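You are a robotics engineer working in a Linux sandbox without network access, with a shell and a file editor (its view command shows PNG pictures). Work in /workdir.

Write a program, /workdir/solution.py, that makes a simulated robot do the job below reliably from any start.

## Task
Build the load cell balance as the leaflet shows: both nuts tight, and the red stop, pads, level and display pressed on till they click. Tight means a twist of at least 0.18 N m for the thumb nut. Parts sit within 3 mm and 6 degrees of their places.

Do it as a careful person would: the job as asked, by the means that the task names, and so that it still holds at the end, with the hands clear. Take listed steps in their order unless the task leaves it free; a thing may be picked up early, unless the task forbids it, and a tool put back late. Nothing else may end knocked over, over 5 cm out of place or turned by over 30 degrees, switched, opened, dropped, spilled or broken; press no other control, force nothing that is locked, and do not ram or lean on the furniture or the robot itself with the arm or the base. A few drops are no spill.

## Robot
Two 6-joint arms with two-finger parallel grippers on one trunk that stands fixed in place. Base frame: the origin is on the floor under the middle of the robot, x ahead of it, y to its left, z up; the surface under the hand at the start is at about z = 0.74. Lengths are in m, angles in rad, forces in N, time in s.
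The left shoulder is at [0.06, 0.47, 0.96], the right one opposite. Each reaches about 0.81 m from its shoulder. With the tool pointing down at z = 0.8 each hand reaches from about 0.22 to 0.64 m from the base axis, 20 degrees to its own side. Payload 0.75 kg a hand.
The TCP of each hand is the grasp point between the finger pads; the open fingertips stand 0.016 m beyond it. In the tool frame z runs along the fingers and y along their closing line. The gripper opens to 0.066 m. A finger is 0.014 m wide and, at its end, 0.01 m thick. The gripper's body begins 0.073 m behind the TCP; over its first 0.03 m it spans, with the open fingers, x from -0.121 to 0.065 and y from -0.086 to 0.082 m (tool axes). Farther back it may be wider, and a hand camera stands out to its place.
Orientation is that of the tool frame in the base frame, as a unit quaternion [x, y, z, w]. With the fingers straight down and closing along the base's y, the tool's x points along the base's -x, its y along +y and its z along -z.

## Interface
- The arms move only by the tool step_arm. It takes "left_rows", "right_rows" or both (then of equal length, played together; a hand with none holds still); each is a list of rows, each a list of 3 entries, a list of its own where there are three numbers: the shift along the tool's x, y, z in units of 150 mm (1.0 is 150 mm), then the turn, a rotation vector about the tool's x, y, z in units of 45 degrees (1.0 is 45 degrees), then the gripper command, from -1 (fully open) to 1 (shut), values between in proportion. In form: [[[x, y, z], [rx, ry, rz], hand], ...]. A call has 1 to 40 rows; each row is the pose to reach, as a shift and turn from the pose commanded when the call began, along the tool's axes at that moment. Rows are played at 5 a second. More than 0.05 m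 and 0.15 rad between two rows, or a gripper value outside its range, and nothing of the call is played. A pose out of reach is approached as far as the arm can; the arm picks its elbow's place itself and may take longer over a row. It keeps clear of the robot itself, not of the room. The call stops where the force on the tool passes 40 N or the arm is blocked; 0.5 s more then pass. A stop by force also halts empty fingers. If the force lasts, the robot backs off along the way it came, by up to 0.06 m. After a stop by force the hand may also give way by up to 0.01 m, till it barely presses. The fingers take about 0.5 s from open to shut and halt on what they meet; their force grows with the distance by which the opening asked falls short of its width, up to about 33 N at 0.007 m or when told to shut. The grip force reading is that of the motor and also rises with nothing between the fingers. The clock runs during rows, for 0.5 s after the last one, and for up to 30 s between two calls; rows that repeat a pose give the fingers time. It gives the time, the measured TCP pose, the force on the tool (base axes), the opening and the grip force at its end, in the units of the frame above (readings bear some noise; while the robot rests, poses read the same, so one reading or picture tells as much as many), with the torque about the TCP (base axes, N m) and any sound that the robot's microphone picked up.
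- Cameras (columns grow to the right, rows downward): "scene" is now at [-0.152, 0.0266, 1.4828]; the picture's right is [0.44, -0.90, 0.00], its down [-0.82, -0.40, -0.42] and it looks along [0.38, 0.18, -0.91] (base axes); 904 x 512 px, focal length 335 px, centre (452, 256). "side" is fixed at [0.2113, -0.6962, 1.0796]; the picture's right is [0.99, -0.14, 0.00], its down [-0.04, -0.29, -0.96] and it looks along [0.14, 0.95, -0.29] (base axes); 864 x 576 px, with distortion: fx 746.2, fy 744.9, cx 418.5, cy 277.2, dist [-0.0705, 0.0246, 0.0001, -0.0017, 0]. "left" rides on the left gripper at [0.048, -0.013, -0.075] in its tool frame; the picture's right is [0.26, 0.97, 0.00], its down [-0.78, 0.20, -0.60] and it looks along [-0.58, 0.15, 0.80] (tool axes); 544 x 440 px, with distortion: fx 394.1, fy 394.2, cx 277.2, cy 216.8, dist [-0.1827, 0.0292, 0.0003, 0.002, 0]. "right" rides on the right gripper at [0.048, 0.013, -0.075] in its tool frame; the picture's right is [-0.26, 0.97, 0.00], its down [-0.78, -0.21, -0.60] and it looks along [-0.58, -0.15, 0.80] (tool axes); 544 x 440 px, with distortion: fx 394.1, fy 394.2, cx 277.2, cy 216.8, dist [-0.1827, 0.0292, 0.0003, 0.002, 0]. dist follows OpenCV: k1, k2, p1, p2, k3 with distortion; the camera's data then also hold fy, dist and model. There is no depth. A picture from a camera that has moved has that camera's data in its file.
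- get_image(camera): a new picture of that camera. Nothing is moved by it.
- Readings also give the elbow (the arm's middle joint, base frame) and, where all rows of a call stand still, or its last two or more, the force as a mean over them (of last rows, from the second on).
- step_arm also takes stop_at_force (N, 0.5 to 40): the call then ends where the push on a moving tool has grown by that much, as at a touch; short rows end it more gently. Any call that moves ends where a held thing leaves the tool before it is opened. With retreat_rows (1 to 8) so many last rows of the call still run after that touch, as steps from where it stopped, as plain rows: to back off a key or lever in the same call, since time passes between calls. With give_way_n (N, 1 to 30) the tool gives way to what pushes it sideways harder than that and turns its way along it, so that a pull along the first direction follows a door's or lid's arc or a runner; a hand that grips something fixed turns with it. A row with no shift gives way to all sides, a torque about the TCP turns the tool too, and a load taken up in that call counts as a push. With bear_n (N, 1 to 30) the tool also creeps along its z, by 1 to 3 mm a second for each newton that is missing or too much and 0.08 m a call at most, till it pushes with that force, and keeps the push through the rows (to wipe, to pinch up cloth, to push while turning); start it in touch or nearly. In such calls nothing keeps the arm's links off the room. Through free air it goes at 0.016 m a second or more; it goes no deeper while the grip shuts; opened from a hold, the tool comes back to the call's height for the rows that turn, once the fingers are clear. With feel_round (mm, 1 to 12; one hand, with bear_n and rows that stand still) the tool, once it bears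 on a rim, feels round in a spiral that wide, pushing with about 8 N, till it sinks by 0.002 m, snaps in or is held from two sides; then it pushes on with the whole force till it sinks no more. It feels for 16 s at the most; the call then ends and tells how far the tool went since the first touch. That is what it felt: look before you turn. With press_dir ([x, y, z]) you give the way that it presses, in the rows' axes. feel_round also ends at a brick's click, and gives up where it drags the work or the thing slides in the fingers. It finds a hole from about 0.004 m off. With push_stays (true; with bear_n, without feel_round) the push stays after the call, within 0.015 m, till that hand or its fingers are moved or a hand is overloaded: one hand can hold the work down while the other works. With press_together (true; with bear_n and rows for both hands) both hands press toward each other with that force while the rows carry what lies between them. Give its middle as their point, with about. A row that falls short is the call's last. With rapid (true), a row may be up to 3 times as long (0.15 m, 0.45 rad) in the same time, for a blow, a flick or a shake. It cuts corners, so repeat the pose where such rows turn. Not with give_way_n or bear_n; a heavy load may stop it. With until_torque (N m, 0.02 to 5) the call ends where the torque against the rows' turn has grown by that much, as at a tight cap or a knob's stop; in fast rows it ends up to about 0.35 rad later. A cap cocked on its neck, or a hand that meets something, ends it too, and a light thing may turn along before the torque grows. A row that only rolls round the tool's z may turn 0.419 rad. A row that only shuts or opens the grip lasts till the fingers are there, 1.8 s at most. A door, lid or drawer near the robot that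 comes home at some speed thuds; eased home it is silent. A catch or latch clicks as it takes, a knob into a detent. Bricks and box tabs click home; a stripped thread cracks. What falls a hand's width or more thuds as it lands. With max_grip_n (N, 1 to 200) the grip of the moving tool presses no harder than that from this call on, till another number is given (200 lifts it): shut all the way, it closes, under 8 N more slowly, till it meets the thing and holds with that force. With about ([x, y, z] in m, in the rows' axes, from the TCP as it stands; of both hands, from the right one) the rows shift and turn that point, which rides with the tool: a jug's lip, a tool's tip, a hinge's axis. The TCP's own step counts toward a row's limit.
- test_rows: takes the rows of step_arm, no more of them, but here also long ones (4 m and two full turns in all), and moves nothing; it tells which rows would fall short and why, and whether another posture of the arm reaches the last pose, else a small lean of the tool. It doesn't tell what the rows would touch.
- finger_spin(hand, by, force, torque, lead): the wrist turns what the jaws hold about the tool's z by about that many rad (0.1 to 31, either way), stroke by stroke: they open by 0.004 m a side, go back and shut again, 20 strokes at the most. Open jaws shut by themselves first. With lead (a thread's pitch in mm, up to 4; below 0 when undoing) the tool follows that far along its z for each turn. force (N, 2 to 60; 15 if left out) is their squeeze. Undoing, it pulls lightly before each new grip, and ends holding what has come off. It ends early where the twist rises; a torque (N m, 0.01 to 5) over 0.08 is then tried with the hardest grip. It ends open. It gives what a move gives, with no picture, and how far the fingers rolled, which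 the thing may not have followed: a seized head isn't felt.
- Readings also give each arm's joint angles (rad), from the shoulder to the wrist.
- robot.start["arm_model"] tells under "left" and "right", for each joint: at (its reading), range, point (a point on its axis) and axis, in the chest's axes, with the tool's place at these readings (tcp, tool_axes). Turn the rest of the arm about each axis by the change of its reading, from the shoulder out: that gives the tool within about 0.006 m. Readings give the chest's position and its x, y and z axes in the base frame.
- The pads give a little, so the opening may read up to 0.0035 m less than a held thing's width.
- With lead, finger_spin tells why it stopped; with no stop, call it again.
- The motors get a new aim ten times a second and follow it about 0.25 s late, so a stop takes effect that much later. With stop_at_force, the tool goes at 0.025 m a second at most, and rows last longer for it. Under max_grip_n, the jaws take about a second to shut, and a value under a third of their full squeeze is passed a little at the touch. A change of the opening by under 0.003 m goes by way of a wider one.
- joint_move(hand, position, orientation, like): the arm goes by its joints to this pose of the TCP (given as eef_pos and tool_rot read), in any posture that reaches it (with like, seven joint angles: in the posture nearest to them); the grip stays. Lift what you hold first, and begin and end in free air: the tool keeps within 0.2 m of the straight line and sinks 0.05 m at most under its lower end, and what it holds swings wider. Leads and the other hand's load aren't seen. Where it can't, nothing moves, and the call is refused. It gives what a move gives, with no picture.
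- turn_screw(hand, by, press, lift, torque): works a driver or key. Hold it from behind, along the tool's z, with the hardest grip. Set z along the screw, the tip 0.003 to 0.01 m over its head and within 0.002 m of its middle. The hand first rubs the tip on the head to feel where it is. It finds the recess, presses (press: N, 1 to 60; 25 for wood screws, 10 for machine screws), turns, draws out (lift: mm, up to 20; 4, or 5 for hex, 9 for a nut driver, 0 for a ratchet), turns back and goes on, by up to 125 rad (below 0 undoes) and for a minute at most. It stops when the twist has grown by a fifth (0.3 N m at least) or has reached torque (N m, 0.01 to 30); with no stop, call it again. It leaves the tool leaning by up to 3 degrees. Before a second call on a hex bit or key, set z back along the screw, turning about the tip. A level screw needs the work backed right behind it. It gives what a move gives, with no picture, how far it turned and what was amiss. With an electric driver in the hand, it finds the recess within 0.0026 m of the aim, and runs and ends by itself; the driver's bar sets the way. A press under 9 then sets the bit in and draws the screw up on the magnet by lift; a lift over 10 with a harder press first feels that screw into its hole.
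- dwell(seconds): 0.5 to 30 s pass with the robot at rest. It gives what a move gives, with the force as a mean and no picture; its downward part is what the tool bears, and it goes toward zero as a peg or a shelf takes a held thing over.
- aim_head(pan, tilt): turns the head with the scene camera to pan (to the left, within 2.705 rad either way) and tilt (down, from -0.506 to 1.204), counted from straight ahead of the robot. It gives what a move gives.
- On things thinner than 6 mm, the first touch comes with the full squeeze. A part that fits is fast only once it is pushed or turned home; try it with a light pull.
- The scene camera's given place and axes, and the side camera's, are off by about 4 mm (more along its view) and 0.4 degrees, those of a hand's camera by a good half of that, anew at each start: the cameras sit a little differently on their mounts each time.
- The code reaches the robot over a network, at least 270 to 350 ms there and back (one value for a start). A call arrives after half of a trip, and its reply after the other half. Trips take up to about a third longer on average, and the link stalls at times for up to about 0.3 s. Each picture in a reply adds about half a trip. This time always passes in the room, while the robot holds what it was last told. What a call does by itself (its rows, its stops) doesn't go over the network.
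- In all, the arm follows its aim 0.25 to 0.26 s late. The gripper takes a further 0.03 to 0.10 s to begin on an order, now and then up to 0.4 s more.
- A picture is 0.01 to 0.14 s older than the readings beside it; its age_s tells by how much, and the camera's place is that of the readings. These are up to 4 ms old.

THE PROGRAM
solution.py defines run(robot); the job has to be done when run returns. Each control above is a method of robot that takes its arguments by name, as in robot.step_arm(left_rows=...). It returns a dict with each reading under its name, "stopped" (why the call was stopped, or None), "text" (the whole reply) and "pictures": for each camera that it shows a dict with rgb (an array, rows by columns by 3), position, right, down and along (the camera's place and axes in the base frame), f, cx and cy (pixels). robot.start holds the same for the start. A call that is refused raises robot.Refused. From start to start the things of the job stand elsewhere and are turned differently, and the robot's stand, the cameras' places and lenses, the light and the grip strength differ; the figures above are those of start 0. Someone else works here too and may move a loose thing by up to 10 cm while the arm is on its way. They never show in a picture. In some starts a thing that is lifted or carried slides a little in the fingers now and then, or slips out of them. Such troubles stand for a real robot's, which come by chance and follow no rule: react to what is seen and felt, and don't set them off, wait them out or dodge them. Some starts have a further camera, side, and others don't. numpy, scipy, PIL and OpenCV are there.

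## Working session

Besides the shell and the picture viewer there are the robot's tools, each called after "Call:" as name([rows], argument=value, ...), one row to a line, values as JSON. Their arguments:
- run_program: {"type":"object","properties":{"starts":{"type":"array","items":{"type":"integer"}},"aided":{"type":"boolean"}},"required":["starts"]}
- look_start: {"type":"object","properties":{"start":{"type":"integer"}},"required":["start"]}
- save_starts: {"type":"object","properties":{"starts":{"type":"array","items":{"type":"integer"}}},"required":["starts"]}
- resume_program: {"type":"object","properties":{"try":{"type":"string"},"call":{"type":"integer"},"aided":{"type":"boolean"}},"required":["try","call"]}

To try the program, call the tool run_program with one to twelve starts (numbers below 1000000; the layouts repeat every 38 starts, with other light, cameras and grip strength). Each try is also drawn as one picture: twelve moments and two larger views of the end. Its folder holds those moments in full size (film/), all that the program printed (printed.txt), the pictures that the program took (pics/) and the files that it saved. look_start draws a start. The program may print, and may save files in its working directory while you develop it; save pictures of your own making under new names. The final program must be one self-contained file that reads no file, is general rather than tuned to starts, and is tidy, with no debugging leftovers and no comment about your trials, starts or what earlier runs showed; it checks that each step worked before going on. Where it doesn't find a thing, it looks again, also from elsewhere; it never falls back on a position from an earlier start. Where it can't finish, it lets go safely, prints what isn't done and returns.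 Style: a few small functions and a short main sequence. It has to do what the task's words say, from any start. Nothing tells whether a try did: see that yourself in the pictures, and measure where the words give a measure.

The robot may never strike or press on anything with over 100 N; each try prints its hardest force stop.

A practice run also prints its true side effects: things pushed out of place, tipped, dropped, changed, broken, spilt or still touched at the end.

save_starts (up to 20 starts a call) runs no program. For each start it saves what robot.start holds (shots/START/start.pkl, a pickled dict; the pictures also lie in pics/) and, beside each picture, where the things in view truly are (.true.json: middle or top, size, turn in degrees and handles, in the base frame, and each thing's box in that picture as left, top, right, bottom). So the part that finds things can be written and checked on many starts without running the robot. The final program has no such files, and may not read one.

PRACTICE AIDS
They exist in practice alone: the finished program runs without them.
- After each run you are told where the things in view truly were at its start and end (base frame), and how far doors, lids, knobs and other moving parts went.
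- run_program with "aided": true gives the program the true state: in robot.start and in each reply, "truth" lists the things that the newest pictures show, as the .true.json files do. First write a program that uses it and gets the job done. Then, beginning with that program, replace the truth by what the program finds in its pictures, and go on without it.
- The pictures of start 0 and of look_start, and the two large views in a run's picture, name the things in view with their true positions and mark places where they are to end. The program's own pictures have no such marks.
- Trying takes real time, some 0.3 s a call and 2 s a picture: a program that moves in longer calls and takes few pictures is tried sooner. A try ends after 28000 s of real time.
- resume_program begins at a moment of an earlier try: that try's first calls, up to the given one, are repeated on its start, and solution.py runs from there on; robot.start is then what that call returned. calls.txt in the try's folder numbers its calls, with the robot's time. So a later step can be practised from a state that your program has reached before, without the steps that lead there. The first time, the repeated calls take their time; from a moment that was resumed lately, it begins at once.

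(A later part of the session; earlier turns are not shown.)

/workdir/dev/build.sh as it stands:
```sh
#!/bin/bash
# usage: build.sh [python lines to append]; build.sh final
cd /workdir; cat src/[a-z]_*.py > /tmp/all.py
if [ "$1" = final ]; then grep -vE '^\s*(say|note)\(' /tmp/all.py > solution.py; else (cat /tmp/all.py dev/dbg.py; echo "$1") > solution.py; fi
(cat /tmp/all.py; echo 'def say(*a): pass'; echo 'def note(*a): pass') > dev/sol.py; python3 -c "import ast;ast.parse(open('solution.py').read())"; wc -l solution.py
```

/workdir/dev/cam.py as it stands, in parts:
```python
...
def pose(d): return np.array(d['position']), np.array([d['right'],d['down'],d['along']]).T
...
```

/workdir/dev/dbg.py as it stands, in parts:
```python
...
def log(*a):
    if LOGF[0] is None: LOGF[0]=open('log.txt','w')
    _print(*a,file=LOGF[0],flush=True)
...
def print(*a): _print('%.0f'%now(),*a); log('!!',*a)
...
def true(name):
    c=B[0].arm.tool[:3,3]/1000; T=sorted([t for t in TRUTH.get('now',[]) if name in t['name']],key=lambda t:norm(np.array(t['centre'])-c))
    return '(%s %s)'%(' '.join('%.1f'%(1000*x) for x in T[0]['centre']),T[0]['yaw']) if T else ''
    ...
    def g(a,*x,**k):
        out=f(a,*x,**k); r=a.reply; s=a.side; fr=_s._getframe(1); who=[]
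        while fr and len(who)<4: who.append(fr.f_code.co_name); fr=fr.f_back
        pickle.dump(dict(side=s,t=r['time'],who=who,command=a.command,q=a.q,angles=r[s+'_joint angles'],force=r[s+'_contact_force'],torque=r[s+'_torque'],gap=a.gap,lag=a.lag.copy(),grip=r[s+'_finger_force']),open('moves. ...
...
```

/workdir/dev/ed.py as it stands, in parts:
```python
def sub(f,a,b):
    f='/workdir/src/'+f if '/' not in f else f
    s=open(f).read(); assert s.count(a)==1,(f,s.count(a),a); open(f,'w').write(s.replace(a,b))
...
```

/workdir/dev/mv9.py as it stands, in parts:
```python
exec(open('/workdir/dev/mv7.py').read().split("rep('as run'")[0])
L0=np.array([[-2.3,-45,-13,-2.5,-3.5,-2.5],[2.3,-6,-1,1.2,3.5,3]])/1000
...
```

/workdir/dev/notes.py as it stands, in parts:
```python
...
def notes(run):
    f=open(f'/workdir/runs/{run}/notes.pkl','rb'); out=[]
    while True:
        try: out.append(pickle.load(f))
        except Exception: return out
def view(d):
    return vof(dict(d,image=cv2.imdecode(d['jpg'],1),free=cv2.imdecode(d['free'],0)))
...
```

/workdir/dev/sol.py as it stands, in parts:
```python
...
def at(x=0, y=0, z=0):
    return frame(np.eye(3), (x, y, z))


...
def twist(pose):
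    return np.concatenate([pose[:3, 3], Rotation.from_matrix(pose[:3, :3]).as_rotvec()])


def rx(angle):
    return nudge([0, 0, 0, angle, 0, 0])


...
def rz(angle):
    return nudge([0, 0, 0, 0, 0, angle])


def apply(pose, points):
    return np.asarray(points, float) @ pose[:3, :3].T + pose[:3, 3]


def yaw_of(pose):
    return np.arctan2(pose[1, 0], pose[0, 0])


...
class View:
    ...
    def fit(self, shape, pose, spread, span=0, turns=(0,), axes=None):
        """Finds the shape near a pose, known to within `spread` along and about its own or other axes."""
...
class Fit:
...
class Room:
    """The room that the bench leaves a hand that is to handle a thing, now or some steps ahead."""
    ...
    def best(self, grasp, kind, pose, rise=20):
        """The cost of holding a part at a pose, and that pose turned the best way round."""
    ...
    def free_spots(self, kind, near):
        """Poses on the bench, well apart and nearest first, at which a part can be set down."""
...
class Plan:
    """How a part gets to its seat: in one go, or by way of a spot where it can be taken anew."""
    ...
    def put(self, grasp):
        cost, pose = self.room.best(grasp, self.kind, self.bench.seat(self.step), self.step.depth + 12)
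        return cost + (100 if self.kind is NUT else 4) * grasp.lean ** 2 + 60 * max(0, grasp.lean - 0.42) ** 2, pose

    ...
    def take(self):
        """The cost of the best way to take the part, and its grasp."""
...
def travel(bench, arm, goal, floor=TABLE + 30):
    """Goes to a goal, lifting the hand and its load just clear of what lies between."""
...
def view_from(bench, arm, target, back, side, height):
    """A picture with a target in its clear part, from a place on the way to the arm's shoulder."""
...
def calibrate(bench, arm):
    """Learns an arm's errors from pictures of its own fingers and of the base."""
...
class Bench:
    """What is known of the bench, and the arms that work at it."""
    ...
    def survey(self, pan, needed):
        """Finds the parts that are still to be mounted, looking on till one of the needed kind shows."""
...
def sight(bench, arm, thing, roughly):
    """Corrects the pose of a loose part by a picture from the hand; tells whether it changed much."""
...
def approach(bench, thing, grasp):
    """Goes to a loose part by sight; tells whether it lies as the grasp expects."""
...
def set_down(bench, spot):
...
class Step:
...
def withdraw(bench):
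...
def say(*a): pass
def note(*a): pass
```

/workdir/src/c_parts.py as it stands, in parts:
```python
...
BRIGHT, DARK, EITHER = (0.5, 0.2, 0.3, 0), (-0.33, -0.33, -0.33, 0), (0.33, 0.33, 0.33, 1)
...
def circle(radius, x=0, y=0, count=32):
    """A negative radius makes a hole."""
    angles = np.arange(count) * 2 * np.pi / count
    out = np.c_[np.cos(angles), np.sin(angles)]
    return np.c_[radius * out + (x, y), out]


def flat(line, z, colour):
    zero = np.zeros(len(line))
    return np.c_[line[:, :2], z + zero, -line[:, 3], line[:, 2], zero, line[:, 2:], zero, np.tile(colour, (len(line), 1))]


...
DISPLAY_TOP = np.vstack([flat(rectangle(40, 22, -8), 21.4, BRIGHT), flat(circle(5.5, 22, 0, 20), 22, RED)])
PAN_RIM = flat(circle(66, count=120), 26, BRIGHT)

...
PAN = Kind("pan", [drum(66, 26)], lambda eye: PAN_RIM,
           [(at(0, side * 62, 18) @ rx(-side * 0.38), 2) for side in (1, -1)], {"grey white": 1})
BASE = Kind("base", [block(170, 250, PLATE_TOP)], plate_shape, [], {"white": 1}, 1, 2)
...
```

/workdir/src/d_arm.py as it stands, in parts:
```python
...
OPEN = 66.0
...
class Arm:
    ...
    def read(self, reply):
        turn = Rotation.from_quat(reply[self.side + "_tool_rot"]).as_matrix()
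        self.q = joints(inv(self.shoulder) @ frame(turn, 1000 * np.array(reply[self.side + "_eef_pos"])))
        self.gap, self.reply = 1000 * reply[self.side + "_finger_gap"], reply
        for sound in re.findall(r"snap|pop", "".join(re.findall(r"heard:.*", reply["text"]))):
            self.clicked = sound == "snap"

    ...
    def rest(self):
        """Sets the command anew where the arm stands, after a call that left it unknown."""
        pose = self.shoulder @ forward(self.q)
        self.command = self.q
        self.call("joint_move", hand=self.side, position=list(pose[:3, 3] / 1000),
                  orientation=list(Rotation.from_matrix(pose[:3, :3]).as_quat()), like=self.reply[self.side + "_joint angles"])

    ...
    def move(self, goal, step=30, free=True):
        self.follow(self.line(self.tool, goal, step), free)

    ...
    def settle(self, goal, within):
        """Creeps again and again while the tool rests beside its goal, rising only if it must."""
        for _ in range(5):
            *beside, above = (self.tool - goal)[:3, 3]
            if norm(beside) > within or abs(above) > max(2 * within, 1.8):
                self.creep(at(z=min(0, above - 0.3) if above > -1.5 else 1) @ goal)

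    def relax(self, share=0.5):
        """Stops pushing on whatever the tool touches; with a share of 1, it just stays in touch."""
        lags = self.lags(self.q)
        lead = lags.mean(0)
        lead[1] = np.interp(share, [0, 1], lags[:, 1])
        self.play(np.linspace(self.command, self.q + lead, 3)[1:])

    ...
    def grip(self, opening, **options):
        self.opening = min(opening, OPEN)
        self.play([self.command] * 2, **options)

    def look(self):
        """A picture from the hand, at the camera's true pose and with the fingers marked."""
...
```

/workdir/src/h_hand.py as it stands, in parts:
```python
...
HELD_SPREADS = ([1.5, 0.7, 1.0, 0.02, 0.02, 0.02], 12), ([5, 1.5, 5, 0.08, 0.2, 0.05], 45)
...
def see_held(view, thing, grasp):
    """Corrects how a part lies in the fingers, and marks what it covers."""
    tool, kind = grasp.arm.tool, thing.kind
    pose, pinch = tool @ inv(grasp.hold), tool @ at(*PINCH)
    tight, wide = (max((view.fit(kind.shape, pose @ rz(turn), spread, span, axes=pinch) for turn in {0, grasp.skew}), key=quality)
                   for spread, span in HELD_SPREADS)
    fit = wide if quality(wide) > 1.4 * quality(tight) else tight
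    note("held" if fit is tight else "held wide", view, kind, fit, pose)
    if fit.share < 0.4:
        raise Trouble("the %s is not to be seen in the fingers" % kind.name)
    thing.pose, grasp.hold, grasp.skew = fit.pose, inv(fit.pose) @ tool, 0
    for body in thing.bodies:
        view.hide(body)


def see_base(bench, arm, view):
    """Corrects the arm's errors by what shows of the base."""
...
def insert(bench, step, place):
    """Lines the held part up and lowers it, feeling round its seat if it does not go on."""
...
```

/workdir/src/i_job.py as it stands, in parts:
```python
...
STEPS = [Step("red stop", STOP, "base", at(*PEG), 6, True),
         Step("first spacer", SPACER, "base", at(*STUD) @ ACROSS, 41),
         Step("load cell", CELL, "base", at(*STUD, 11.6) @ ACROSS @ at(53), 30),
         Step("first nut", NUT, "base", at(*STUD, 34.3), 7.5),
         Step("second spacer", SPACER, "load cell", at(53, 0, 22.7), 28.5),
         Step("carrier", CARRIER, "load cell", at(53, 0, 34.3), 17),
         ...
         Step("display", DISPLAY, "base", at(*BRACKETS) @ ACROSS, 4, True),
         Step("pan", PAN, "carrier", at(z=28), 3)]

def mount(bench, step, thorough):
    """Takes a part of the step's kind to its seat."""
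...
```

```bash
cd /workdir; dev/py dev/relerr.py display 025 | cut -c1-200; dev/py dev/notes.py 400 25/0:175,177,192 25/64:228,230,246; cat > dev/t.py <<'E'
from notes import *
for s,ids in (0,(175,177,179,181,183,185,192)),(64,(228,230,232,246)):
  N=notes('025_start%d'%s)
  for i in ids:
    print(s,i,N[i]['tag'],'%.1f'%np.degrees(yaw_of(inv(N[i+1]['prior'])@N[i]['fit'])),'tilt',(1000*N[i]['fit'][:2,2]).round(),[(t['centre'],t['tilt'],t['yaw']) for t in N[i]['truth'] if 'display' in t['name'] or 'base' in t['name']])
E
dev/py dev/t.py
```

```text
025_start0 display 175:[0.5 1.7 0.1] l4 t1 177:[ 0.9  0.8 -0.1] l4 t1 179:[ 0.4  1.3 -0.3] l4 t1 181:[ 0.2  1.5 -0.3] l5 t1 183:[0.4 1.2 0. ] l5 t2 185:[ 0.3  0.9 -0.4] l4 t1
025_start1 display 183:[ 0.5 -0.3  1.2] l0 t0
025_start27 display 169:[-0.3 -0.3  0.5] l8 t1
025_start3 display 240:[-0.2  0.2  0.6] l1 t1 242:[-0.2 -0.1  0.1] l1 t1
025_start30 display 174:[-0.  -1.   0.4] l1 t1
025_start46 display 210:[-0.9  1.1 -0.1] l1 t1
025_start48 display 184:[0.5 0.6 0.3] l15 t1
025_start51 display 173:[ 0. -0.  1.] l0 t1 175:[ 0.9  0.4 -0.2] l1 t1 177:[ 0.8  0.  -0. ] l0 t2 179:[ 0.4 -0.3  0.4] l0 t1
025_start52 display 188:[ 0.1  0.3 -0.1] l15 t0
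025_start59 display 215:[ 0.8 -0.3  0.9] l10 t1 217:[ 0.9 -0.4  0.5] l10 t1
025_start64 display 228:[-0.   0.7  0.3] l7 t1 230:[-0.2 -0.2  0.9] l7 t1 232:[-0.4  0.   0.4] l7 t1 234:[0.1 0.2 0. ] l6 t1 236:[ 0.2 -0.5  0.8] l7 t1 238:[-0.3  0.2 -0.2] l7 t1
0 175 held -90.1 tilt [-3.  2.] [([0.31, 0.198, 0.782], 1, -90.0), ([0.364, 0.131, 0.768], 0, -90.0)]
0 177 held -90.1 tilt [-8.  6.] [([0.31, 0.199, 0.781], 1, -90.0), ([0.364, 0.131, 0.768], 0, -90.0)]
0 179 held -89.8 tilt [-10.  10.] [([0.312, 0.199, 0.781], 1, -89.0), ([0.364, 0.131, 0.768], 0, -90.0)]
0 181 held -90.0 tilt [-2. -7.] [([0.312, 0.2, 0.779], 1, -89.0), ([0.364, 0.131, 0.768], 0, -90.0)]
0 183 held -89.9 tilt [16. -2.] [([0.308, 0.201, 0.779], 2, -89.0), ([0.364, 0.131, 0.768], 0, -90.0)]
0 185 held -89.8 tilt [-15.   6.] [([0.311, 0.201, 0.78], 1, -89.0), ([0.364, 0.131, 0.768], 0, -90.0)]
0 192 held -90.3 tilt [-2. -7.] [([0.309, 0.202, 0.78], 1, -90.0), ([0.364, 0.131, 0.768], 0, -90.0)]
64 228 held -90.0 tilt [ 3. -4.] [([0.41, 0.098, 0.782], 1, -89.0), ([0.466, 0.031, 0.768], 0, -89.0)]
64 230 held -90.3 tilt [-7.  2.] [([0.412, 0.099, 0.778], 1, -89.0), ([0.466, 0.031, 0.768], 0, -89.0)]
64 232 held -90.2 tilt [-7.  0.] [([0.413, 0.1, 0.779], 1, -89.0), ([0.466, 0.031, 0.768], 0, -89.0)]
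64 246 held -89.9 tilt [-1.  0.] [([0.411, 0.1, 0.78], 1, -88.0), ([0.466, 0.031, 0.768], 0, -89.0)]
```

View /tmp/n.png

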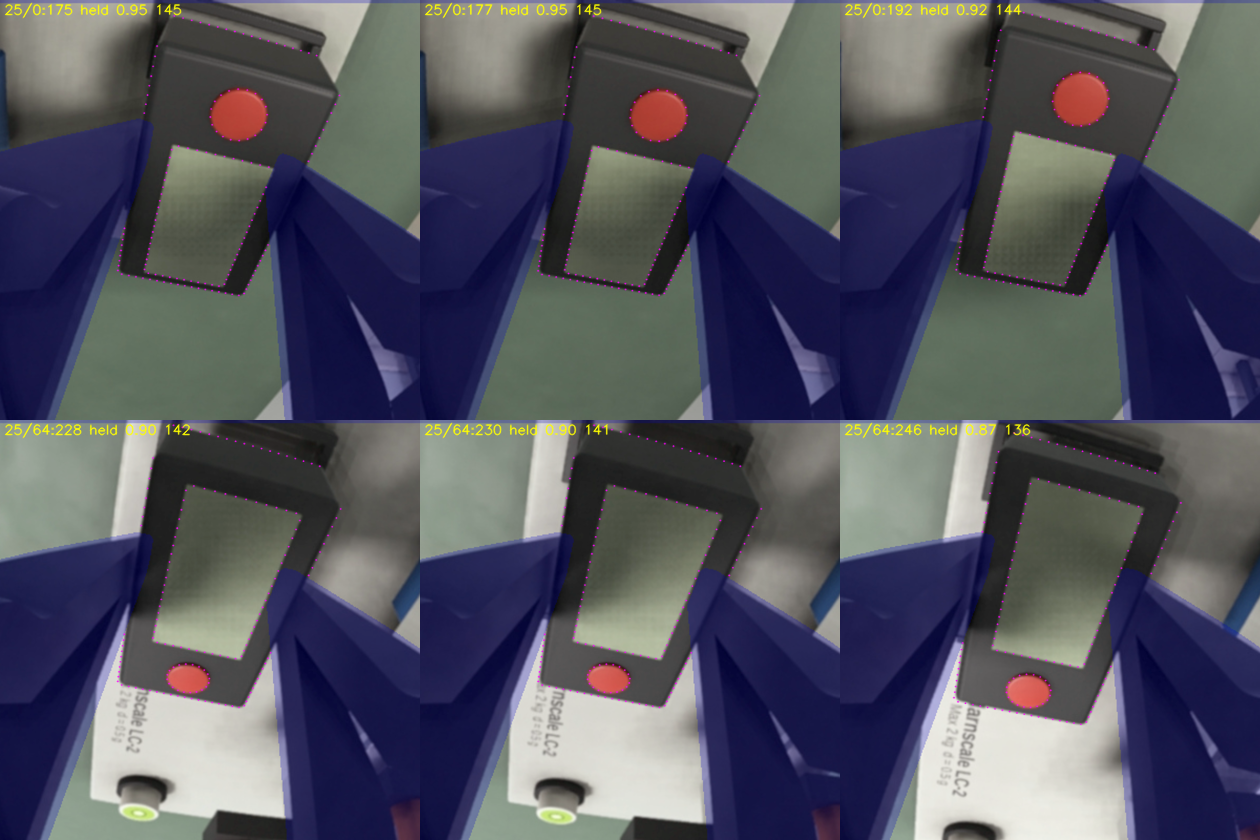

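```bash
cd /workdir; cat > dev/land.py <<'E'
import re,sys,glob,numpy as np
np.set_printoptions(precision=2,suppress=True,linewidth=200)
SEAT={'red stop':(22,-23),'first spacer':(22,83),'load cell':(22,30),'first nut':(22,83),'level':(-55,-95),'display':(-54,70)}
rows=[]; tries={}
for d in sorted(glob.glob('/workdir/runs/%s*'%sys.argv[1])):
    L=open(d+'/log.txt').read().split('\n'); cur=None; prev=''
    for l in L:
        m=re.match(r'  (red stop|first spacer|load cell|first nut|second spacer|carrier|second nut|pad \d|level|display|pan) .* (left|right) (-?\d+) ',l)
        if m: cur=(m[1],m[2],int(m[3]))
        if l.startswith('  lined'): lined=np.array(re.findall(r'-?\d+\.?\d*',l),float); prev='lined'
        if l.startswith('  lower') and prev=='lined':
            v=np.array(re.findall(r'-?\d+\.?\d*',l),float); prev='lower'
            rows.append((cur[1]=='left',lined[3],*lined[:3],*v[1:3],v[3]-v[0])); tries.setdefault(cur[0].split(' ')[0] if 'pad' in cur[0] else cur[0],{}).setdefault(d+cur[0],[]).append(1)
R=np.array(rows)
for side in 1,0:
    for name,sel in ('free',R[:,7]<1.5),('touch',R[:,7]>=1.5):
        r=R[(R[:,0]==side)&sel]; print('left' if side else 'right',name,len(r),'hover',r[:,2:5].mean(0),r[:,2:5].std(0),'land',r[:,5:8].mean(0),r[:,5:8].std(0))
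for k,v in tries.items(): print(k,sorted(len(x) for x in v.values()))
E
python3 dev/land.py 025
```

```text
left free 108 hover [ 0.17 -0.02  0.36] [0.47 0.4  1.  ] land [ 0.08 -0.08  0.24] [0.47 0.4  0.84]
left touch 43 hover [ 0.17 -0.12  0.21] [0.96 0.68 0.98] land [ 0.65 -0.57  3.15] [0.97 0.71 1.11]
right free 33 hover [0.29 0.06 0.55] [0.63 0.9  1.02] land [ 0.03  0.06 -0.11] [0.72 0.55 1.3 ]
right touch 45 hover [ 0.05 -0.3  -0.05] [0.82 0.59 1.46] land [1.09 0.44 2.88] [0.98 0.79 1.01]
red stop [1, 1, 1, 1, 1, 1, 1, 1, 1, 1, 3]
first spacer [1, 1, 1, 1, 1, 1, 1, 1, 1, 1, 2]
load cell [1, 1, 1, 1, 1, 1, 1, 1, 1, 1, 1]
first nut [1, 1, 1, 1, 1, 1, 1, 1, 1, 1, 1]
second spacer [1, 1, 1, 1, 1, 1, 1, 1, 2, 2, 10]
carrier [1, 1, 1, 1, 1, 1, 1, 1, 1, 1, 1]
second nut [1, 1, 1, 1, 1, 1, 2, 2, 3, 5, 5]
pad [1, 1, 1, 1, 1, 1, 1, 1, 1, 1, 1, 1, 1, 1, 1, 1, 1, 1, 1, 1, 1, 1, 1, 1, 1, 1, 1, 1, 1, 1, 1, 1, 1, 1, 1, 2, 2, 2, 4, 4, 4, 4, 4, 7]
level [1, 1, 1, 1, 1, 1, 1, 1, 1, 2, 7]
display [1, 1, 1, 1, 1, 1, 2, 2, 4, 7, 7]
pan [1, 1, 1, 1, 1, 1, 1, 1, 1, 1, 2]
```

```bash
cd /workdir; seg(){ awk -v a="kept $2 " -v b="kept $3 " 'index($0,a){f=1} f; index($0,b){exit}' runs/025_start$1/log.txt | grep -v "plate True" | cut -c1-130; }; seg 64 carrier "second nut" | grep -vE "found|held 0|lined|built" | head -70; for s in 0 1 27 3 30 46 48 51 52 59; do echo $s $(grep "  screw " runs/025_start$s/log.txt | cut -c1-30) $(grep -c stroke runs/025_start$s/log.txt); done
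```

```text
kept carrier t=697.9 cpu 61
  second nut thumb nut right 40 0 [ 675. -125.]
  [88] sight 0.99 86 [-5.2 -1.4  0.1] [-0.  0.  0.]
  [89] sight 0.92 80 [-0.2  0.  -0.2] [-0.  1.  0.]
  grip 24.5 26 [-0.72 -0.16 -0.78]
  staging [397.83  12.17 754.  ]
  second nut thumb nut right 15 0 [398.  12.]
  [91] sight 0.95 81 [ 1.2  3.6 -0.8] [ 0.  0. -0.]
  [92] sight 0.92 79 [-0.1 -0.2  0.1] [-0.  0. -0.]
  grip 24.5 26 [ 0.01 -0.01  1.72]
   stopped: stopped in row 8 (right hand): the held thing left the tool; the commanded pose is now the
!! second nut: the arm was stopped in row 8 (right hand): the held thing left the tool
  second nut thumb nut right 15 0 [401.  16.]
  [94] sight 0.98 84 [-3.6 -1.2 -0.7] [ 0.  0. -0.]
  [95] sight 0.94 81 [-0.1 -0.2  0.2] [ 0.  0. -0.]
  grip 25.1 26 [-0.26 -0.37  0.04]
  lower 4.5 [ 0.16 -0.12  5.99] [4.1, 4.5, 7.6] False
  lower 1.0 [ 0.13 -0.41  6.17] [8.7, 12.0, -1.6] False
  lower 4.5 [-0.4  -1.06  6.29] [-16.0, -18.0, 1.9] False
  lower 1.0 [-0.42 -1.16  6.45] [12.1, 12.5, 1.2] False
  lower 4.5 [-0.35 -0.62  5.75] [2.1, 2.4, 8.8] False
  lower 1.0 [-0.15 -0.52  5.54] [5.8, 6.2, 14.0] False
  screw 15.0 0.07 0.9 [ 0.85  1.21  0.49 -0.02  1.16  0.07]
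  regrip [-8.8   8.44  9.78] [490.07   8.4  814.44] 0.0 (487.0 7.0 822.0 130.0) (464.0 30.0 768.0 -89.0)
!! second nut: the fingers missed the second nut
  screw 15.0 0.06 0.9 [ 0.85  1.21  0.49 -0.02  1.17  0.06]
  regrip [-0.49  0.26  2.49] [490.83   8.73 814.28] 25.6 (487.0 8.0 822.0 100.0) (465.0 31.0 768.0 -89.0)
  stroke 0.96 [ 0.9  -0.72  0.89] [-0.1, -0.13, 0.07] 25.1 []
  regrip [-0.5   0.25  0.48] [491.     8.83 813.95] 25.6 (488.0 8.0 821.0 0.0) (465.0 30.0 768.0 -89.0)
  stroke 0.95 [ 1.08 -0.92  1.08] [-0.46, 0.12, 0.02] 25.6 []
  regrip [-8.83  9.81  9.51] [491.1    8.56 813.91] 0.0 (488.0 8.0 821.0 -104.0) (465.0 30.0 768.0 -89.0)
!! second nut: the fingers missed the second nut
  screw 15.0 0.06 0.9 [ 0.85  1.22  0.48 -0.02  1.17  0.06]
  regrip [ 0.09 -0.18 -3.47] [491.6    8.56 813.98] 25.7 (489.0 8.0 821.0 -126.0) (465.0 31.0 768.0 -89.0)
  stroke 0.95 [-0.47  0.6   0.81] [-0.13, -0.23, 0.07] 25.6 []
  regrip [ 0.03 -1.6  -2.61] [491.44   8.54 813.69] 25.8 (489.0 8.0 821.0 135.0) (465.0 30.0 768.0 -89.0)
  stroke 0.94 [-2.06  1.74  2.32] [-0.58, 0.16, 0.07] 25.7 []
  regrip [-0.37  1.19  0.68] [491.6    8.83 813.04] 26.2 (488.0 8.0 820.0 32.0) (465.0 30.0 768.0 -89.0)
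  stroke 0.95 [ 1.87 -2.12  2.6 ] [-0.17, -0.2, 0.09] 25.6 []
  regrip [-0.56 -0.89  3.28] [491.63   8.89 813.01] 25.1 (489.0 8.0 820.0 -69.0) (466.0 30.0 768.0 -89.0)
  stroke 0.94 [ 0.1  -0.11 -0.21] [-0.39, 0.01, 0.06] 25.0 []
  regrip [ 0.61 -1.13 -4.42] [491.55   8.79 812.7 ] 26.0 (489.0 8.0 820.0 -174.0) (466.0 30.0 768.0 -89.0)
  stroke 0.95 [-2.16  1.33  1.81] [-0.04, -0.07, 0.03] 25.7 []
  regrip [-0.35  0.35 -0.71] [491.65   8.52 812.48] 25.7 (489.0 8.0 820.0 79.0) (466.0 30.0 768.0 -89.0)
  stroke 0.95 [ 1.09 -0.81  1.31] [-0.21, -0.13, 0.06] 25.7 []
  regrip [-0.41  1.46 -0.29] [491.66   8.61 811.88] 26.2 (489.0 8.0 819.0 -16.0) (466.0 30.0 768.0 -89.0)
  stroke 0.95 [ 1.38 -2.01  2.42] [-0.23, -0.16, 0.06] 25.4 []
  regrip [ 0.1   0.55 -0.94] [491.89   8.54 811.84] 25.8 (489.0 8.0 819.0 -126.0) (466.0 30.0 768.0 -89.0)
  stroke 0.95 [-0.11 -0.61 -0.6 ] [-0.12, -0.27, 0.06] 25.8 []
  regrip [ 0.01  0.13 -1.37] [491.97   8.65 811.55] 25.9 (489.0 8.0 819.0 134.0) (466.0 30.0 768.0 -89.0)
  stroke 0.95 [-0.2  -0.21 -0.32] [-0.09, -0.14, 0.02] 25.8 []
  regrip [-0.02 -0.88 -2.22] [492.05   8.64 810.96] 26.2 (489.0 8.0 818.0 32.0) (466.0 30.0 768.0 -89.0)
  stroke 0.95 [-1.08  0.41  1.92] [-0.44, -0.02, 0.04] 26.1 []
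  regrip [-0.19 -0.33 -1.62] [491.94   8.49 810.84] 25.8 (489.0 7.0 818.0 -73.0) (466.0 30.0 768.0 -89.0)
  stroke 0.96 [-0.48  0.1   0.91] [-0.53, 0.13, 0.01] 25.7 []
  regrip [-0.07  0.14  0.28] [491.75   8.44 810.51] 26.0 (489.0 7.0 818.0 -176.0) (466.0 30.0 768.0 -89.0)
  stroke 0.95 [-0.4  -0.11 -1.59] [-0.1, -0.28, 0.09] 26.1 []
  regrip [-0.31 -0.89 -0.08] [491.87   8.47 810.56] 26.0 (489.0 7.0 818.0 80.0) (466.0 30.0 768.0 -89.0)
  stroke 0.95 [0.02 0.49 0.68] [-0.43, -0.05, 0.02] 25.7 []
  regrip [-0.65 -0.4   3.12] [491.84   8.68 810.05] 25.8 (489.0 7.0 817.0 -15.0) (466.0 30.0 768.0 -89.0)
  stroke 0.95 [ 2.19 -0.83  1.47] [0.17, -0.25, 0.06] 25.2 []
   stopped: stopped in row 2 (right hand): the held thing left the tool; the commanded pose is now the
!! second nut: the arm was stopped in row 2 (right hand): the held thing left the tool
  screw 15.0 0.06 0.9 [ 0.85  1.23  0.46 -0.02  1.17  0.06]
  regrip [-0.95  0.83 -0.66] [492.01   8.9  809.7 ] 25.8 (489.0 8.0 817.0 -69.0) (466.0 31.0 768.0 -89.0)
  stroke 0.94 [ 0.87 -1.52  0.1 ] [-0.12, -0.29, 0.1] 25.8 []
  regrip [-0.76  0.1   0.13] [491.89   8.84 809.52] 26.2 (489.0 8.0 817.0 -174.0) (466.0 31.0 768.0 -89.0)
  stroke 0.95 [ 0.5  -0.71  2.51] [-0.5, 0.12, 0.08] 25.2 []
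  regrip [-0.7   0.08  2.3 ] [491.84   8.45 809.26] 25.7 (489.0 8.0 817.0 81.0) (466.0 31.0 768.0 -89.0)
  stroke 0.95 [-0.3  -0.31 -0.41] [-0.31, 0.01, 0.03] 25.6 []
0 screw 0.0 -0.13 2.6 [-0.64 screw 0.0 -0.05 2.6 [-0.81 20
1 screw 0.0 0.04 2.6 [-0.75 0 screw 5.0 -0.09 1.47 [-0.89 25
27 screw 0.0 0.02 2.6 [-0.51 0 screw 0.0 0.1 2.6 [-0.7 0. 21
3 screw 0.0 -0.02 2.6 [-0.84 screw 2.5 0.02 2.51 [ 0.85 20
30 screw 0.0 -0.19 2.6 [-0.62 screw 5.0 -0.08 1.47 [-0.77 25
46 screw 0.0 -0.01 2.6 [-0.74 screw 0.0 -0.15 2.6 [-0.88 20
48 screw 0.0 0.08 2.6 [-0.92 1 screw 0.0 0.0 2.6 [0.84 0.85 20
51 screw 0.0 -0.08 2.6 [-0.61 screw 0.0 0.02 2.6 [-0.78 0 22
52 screw 0.0 -0.05 2.6 [-0.86 screw 2.5 0.07 2.51 [-0.99 20
59 screw 5.0 -0.0 1.47 [-0.75 screw 7.5 -0.01 1.21 [ 0.77 33
```

```bash
cd /workdir; cat > /tmp/e.py <<'E'
import sys; sys.path.insert(0,'/workdir/dev')
from ed import *
sub('c_parts.py','PAN_RIM = flat(circle(66, count=120), 26, BRIGHT)','PAN_RIM = flat(circle(65.7, count=120), 26, EITHER)')
sub('c_parts.py','(at(0, side * 62, 18) @ rx(-side * 0.38), 2)','(at(0, side * 63, 18) @ rx(-side * 0.23), 2)')
sub('i_job.py','at(z=28), 3)]','at(z=22), 6)]')
sub('h_hand.py','''    tight, wide = (max((view.fit(kind.shape, pose @ rz(turn), spread, span, axes=pinch) for turn in {0, grasp.skew}), key=quality)
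                   for spread, span in HELD_SPREADS)
''','''    pivot, turns = at(*pinch[:3, 3]), (-0.12, -0.06, 0, 0.06, 0.12) if kind is PAN else {0, grasp.skew}
    tight, wide = (max((view.fit(kind.shape, pivot @ rz(turn) @ inv(pivot) @ pose, spread, span, axes=pinch) for turn in turns),
                       key=quality) for spread, span in HELD_SPREADS)
''')
E
python3 /tmp/e.py
cat > dev/x6.py <<'E'
_confirm=confirm
def confirm(b,name):
    if name!='pan': return _confirm(b,name)
    arm,pan=b.arm,b.built['pan']; arm.opening=OPEN
    for place in (40,0,230),(0,0,260),(30,70,230),(30,-70,230),(40,0,200):
        v=view_from(b,arm,pan.pose[:3,3]+(0,0,26),*place); see_base(b,arm,v)
        f=max((v.fit(PAN.shape,pan.pose,[5,5,3,0.05,0.05,0.01],span) for span in (0,30)),key=quality); note('pan',v,PAN,f,pan.pose); say('true',true('round pan'),true('carrier'))
    COUNT.append(1)
    if len(COUNT)<3:
        pan.pose=at(*f.pose[:3,3]); del b.built['pan']; b.loose.append(pan); mount(b,STEPS[-1],False); confirm(b,name)
COUNT=[]
E
for s in 46 3 27 64 0; do t=$(grep "kept display" runs/025_start$s/log.txt | sed -E 's/.*t=([0-9.]+).*/\1/'); echo $s $t $(grep -E "(^|[^0-9])$t" runs/025_start$s/calls.txt | head -2 | cut -c1-100); done; head -3 runs/025_start46/calls.txt | cut -c1-200; dev/build.sh "FROM='025_start46/display'
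$(cat dev/x6.py)"
```

```text
46 1648.6 723 1648.6 s step_arm
3 2143.0 899 2143.0 s step_arm
27 1299.4 574 1299.4 s step_arm
64 2023.8 940 2023.8 s step_arm
0 1382.5 630 1382.5 s step_arm
1 1.0 s joint_move
2 2.1 s joint_move
3 5.7 s step_arm
1453 solution.py
```

Call:
resume_program(try="025_start46", call=723, aided=true)

```text
start 46: the program ran to its end; ended at 1908 s after 97 calls; force stops 2, the hardest at 40 N; side effects: none; picture: runs/026_start46/film.png
truly, at the start (base frame, m): blue spacer middle [0.398, 0.402, 0.746], turned -83.0 degrees; bar load cell middle [0.285, 0.336, 0.765], turned -86.0 degrees; blue spacer middle [0.243, 0.076, 0.746], turned -99.0 degrees; pan carrier middle [0.304, -0.19, 0.748], turned 22.0 degrees; round pan middle [0.477, -0.187, 0.753], turned 20.0 degrees; overload stop middle [0.353, 0.35, 0.746], turned 40.0 degrees; thumb nut middle [0.472, 0.403, 0.747], turned -129.0 degrees; thumb nut middle [0.503, -0.035, 0.747], turned -97.0 degrees; bubble level middle [0.501, 0.112, 0.748], turned 83.0 degrees; display module middle [0.473, 0.292, 0.751], turned 176.0 degrees; pan pad middle [0.528, 0.052, 0.749], turned 48.0 degrees; pan pad middle [0.489, 0.023, 0.749], turned -121.0 degrees; pan pad middle [0.595, 0.051, 0.749], turned 24.0 degrees; pan pad middle [0.381, 0.286, 0.749], turned -16.0 degrees; balance base middle [0.365, 0.08, 0.768], turned -90.0 degrees; red weight tin middle [0.395, 0.535, 0.748], turned -102.0 degrees
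truly, at the end (base frame, m): blue spacer middle [0.387, 0.162, 0.76], turned -90.0 degrees; bar load cell middle [0.387, 0.11, 0.791], turned -89.0 degrees; blue spacer middle [0.388, 0.058, 0.794], turned -90.0 degrees; pan carrier middle [0.388, 0.057, 0.808], turned 89.0 degrees; round pan middle [0.387, 0.038, 0.832], turned 61.0 degrees; overload stop middle [0.387, 0.057, 0.76], turned -37.0 degrees; thumb nut middle [0.387, 0.163, 0.795], turned 168.0 degrees; thumb nut middle [0.366, -0.011, 0.761], turned -75.0 degrees; bubble level middle [0.483, 0.192, 0.748], turned 123.0 degrees; display module middle [0.473, 0.292, 0.751], turned 176.0 degrees; pan pad middle [0.342, 0.057, 0.82], turned 30.0 degrees; pan pad middle [0.324, -0.115, 0.747], turned 29.0 degrees; pan pad middle [0.433, 0.055, 0.82], turned 25.0 degrees; pan pad middle [0.389, 0.103, 0.819], turned -31.0 degrees; check weight body middle [0.385, -0.51, 0.788], turned -90.0 degrees; yellow tipped slug middle [0.35, -0.36, 0.76], turned 0.0 degrees
1764 pan: the pan is not where it seemed to be
1782 pan: the pan is not where it seemed to be
1800 pan: the pan is not where it seemed to be
1818 pan: the pan is not where it seemed to be
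1843 pan: the pan is not where it seemed to be
1865 pan: the pan is not where it seemed to be
1898 pan: the pan is not where it seemed to be
1907 Not done: pan
```

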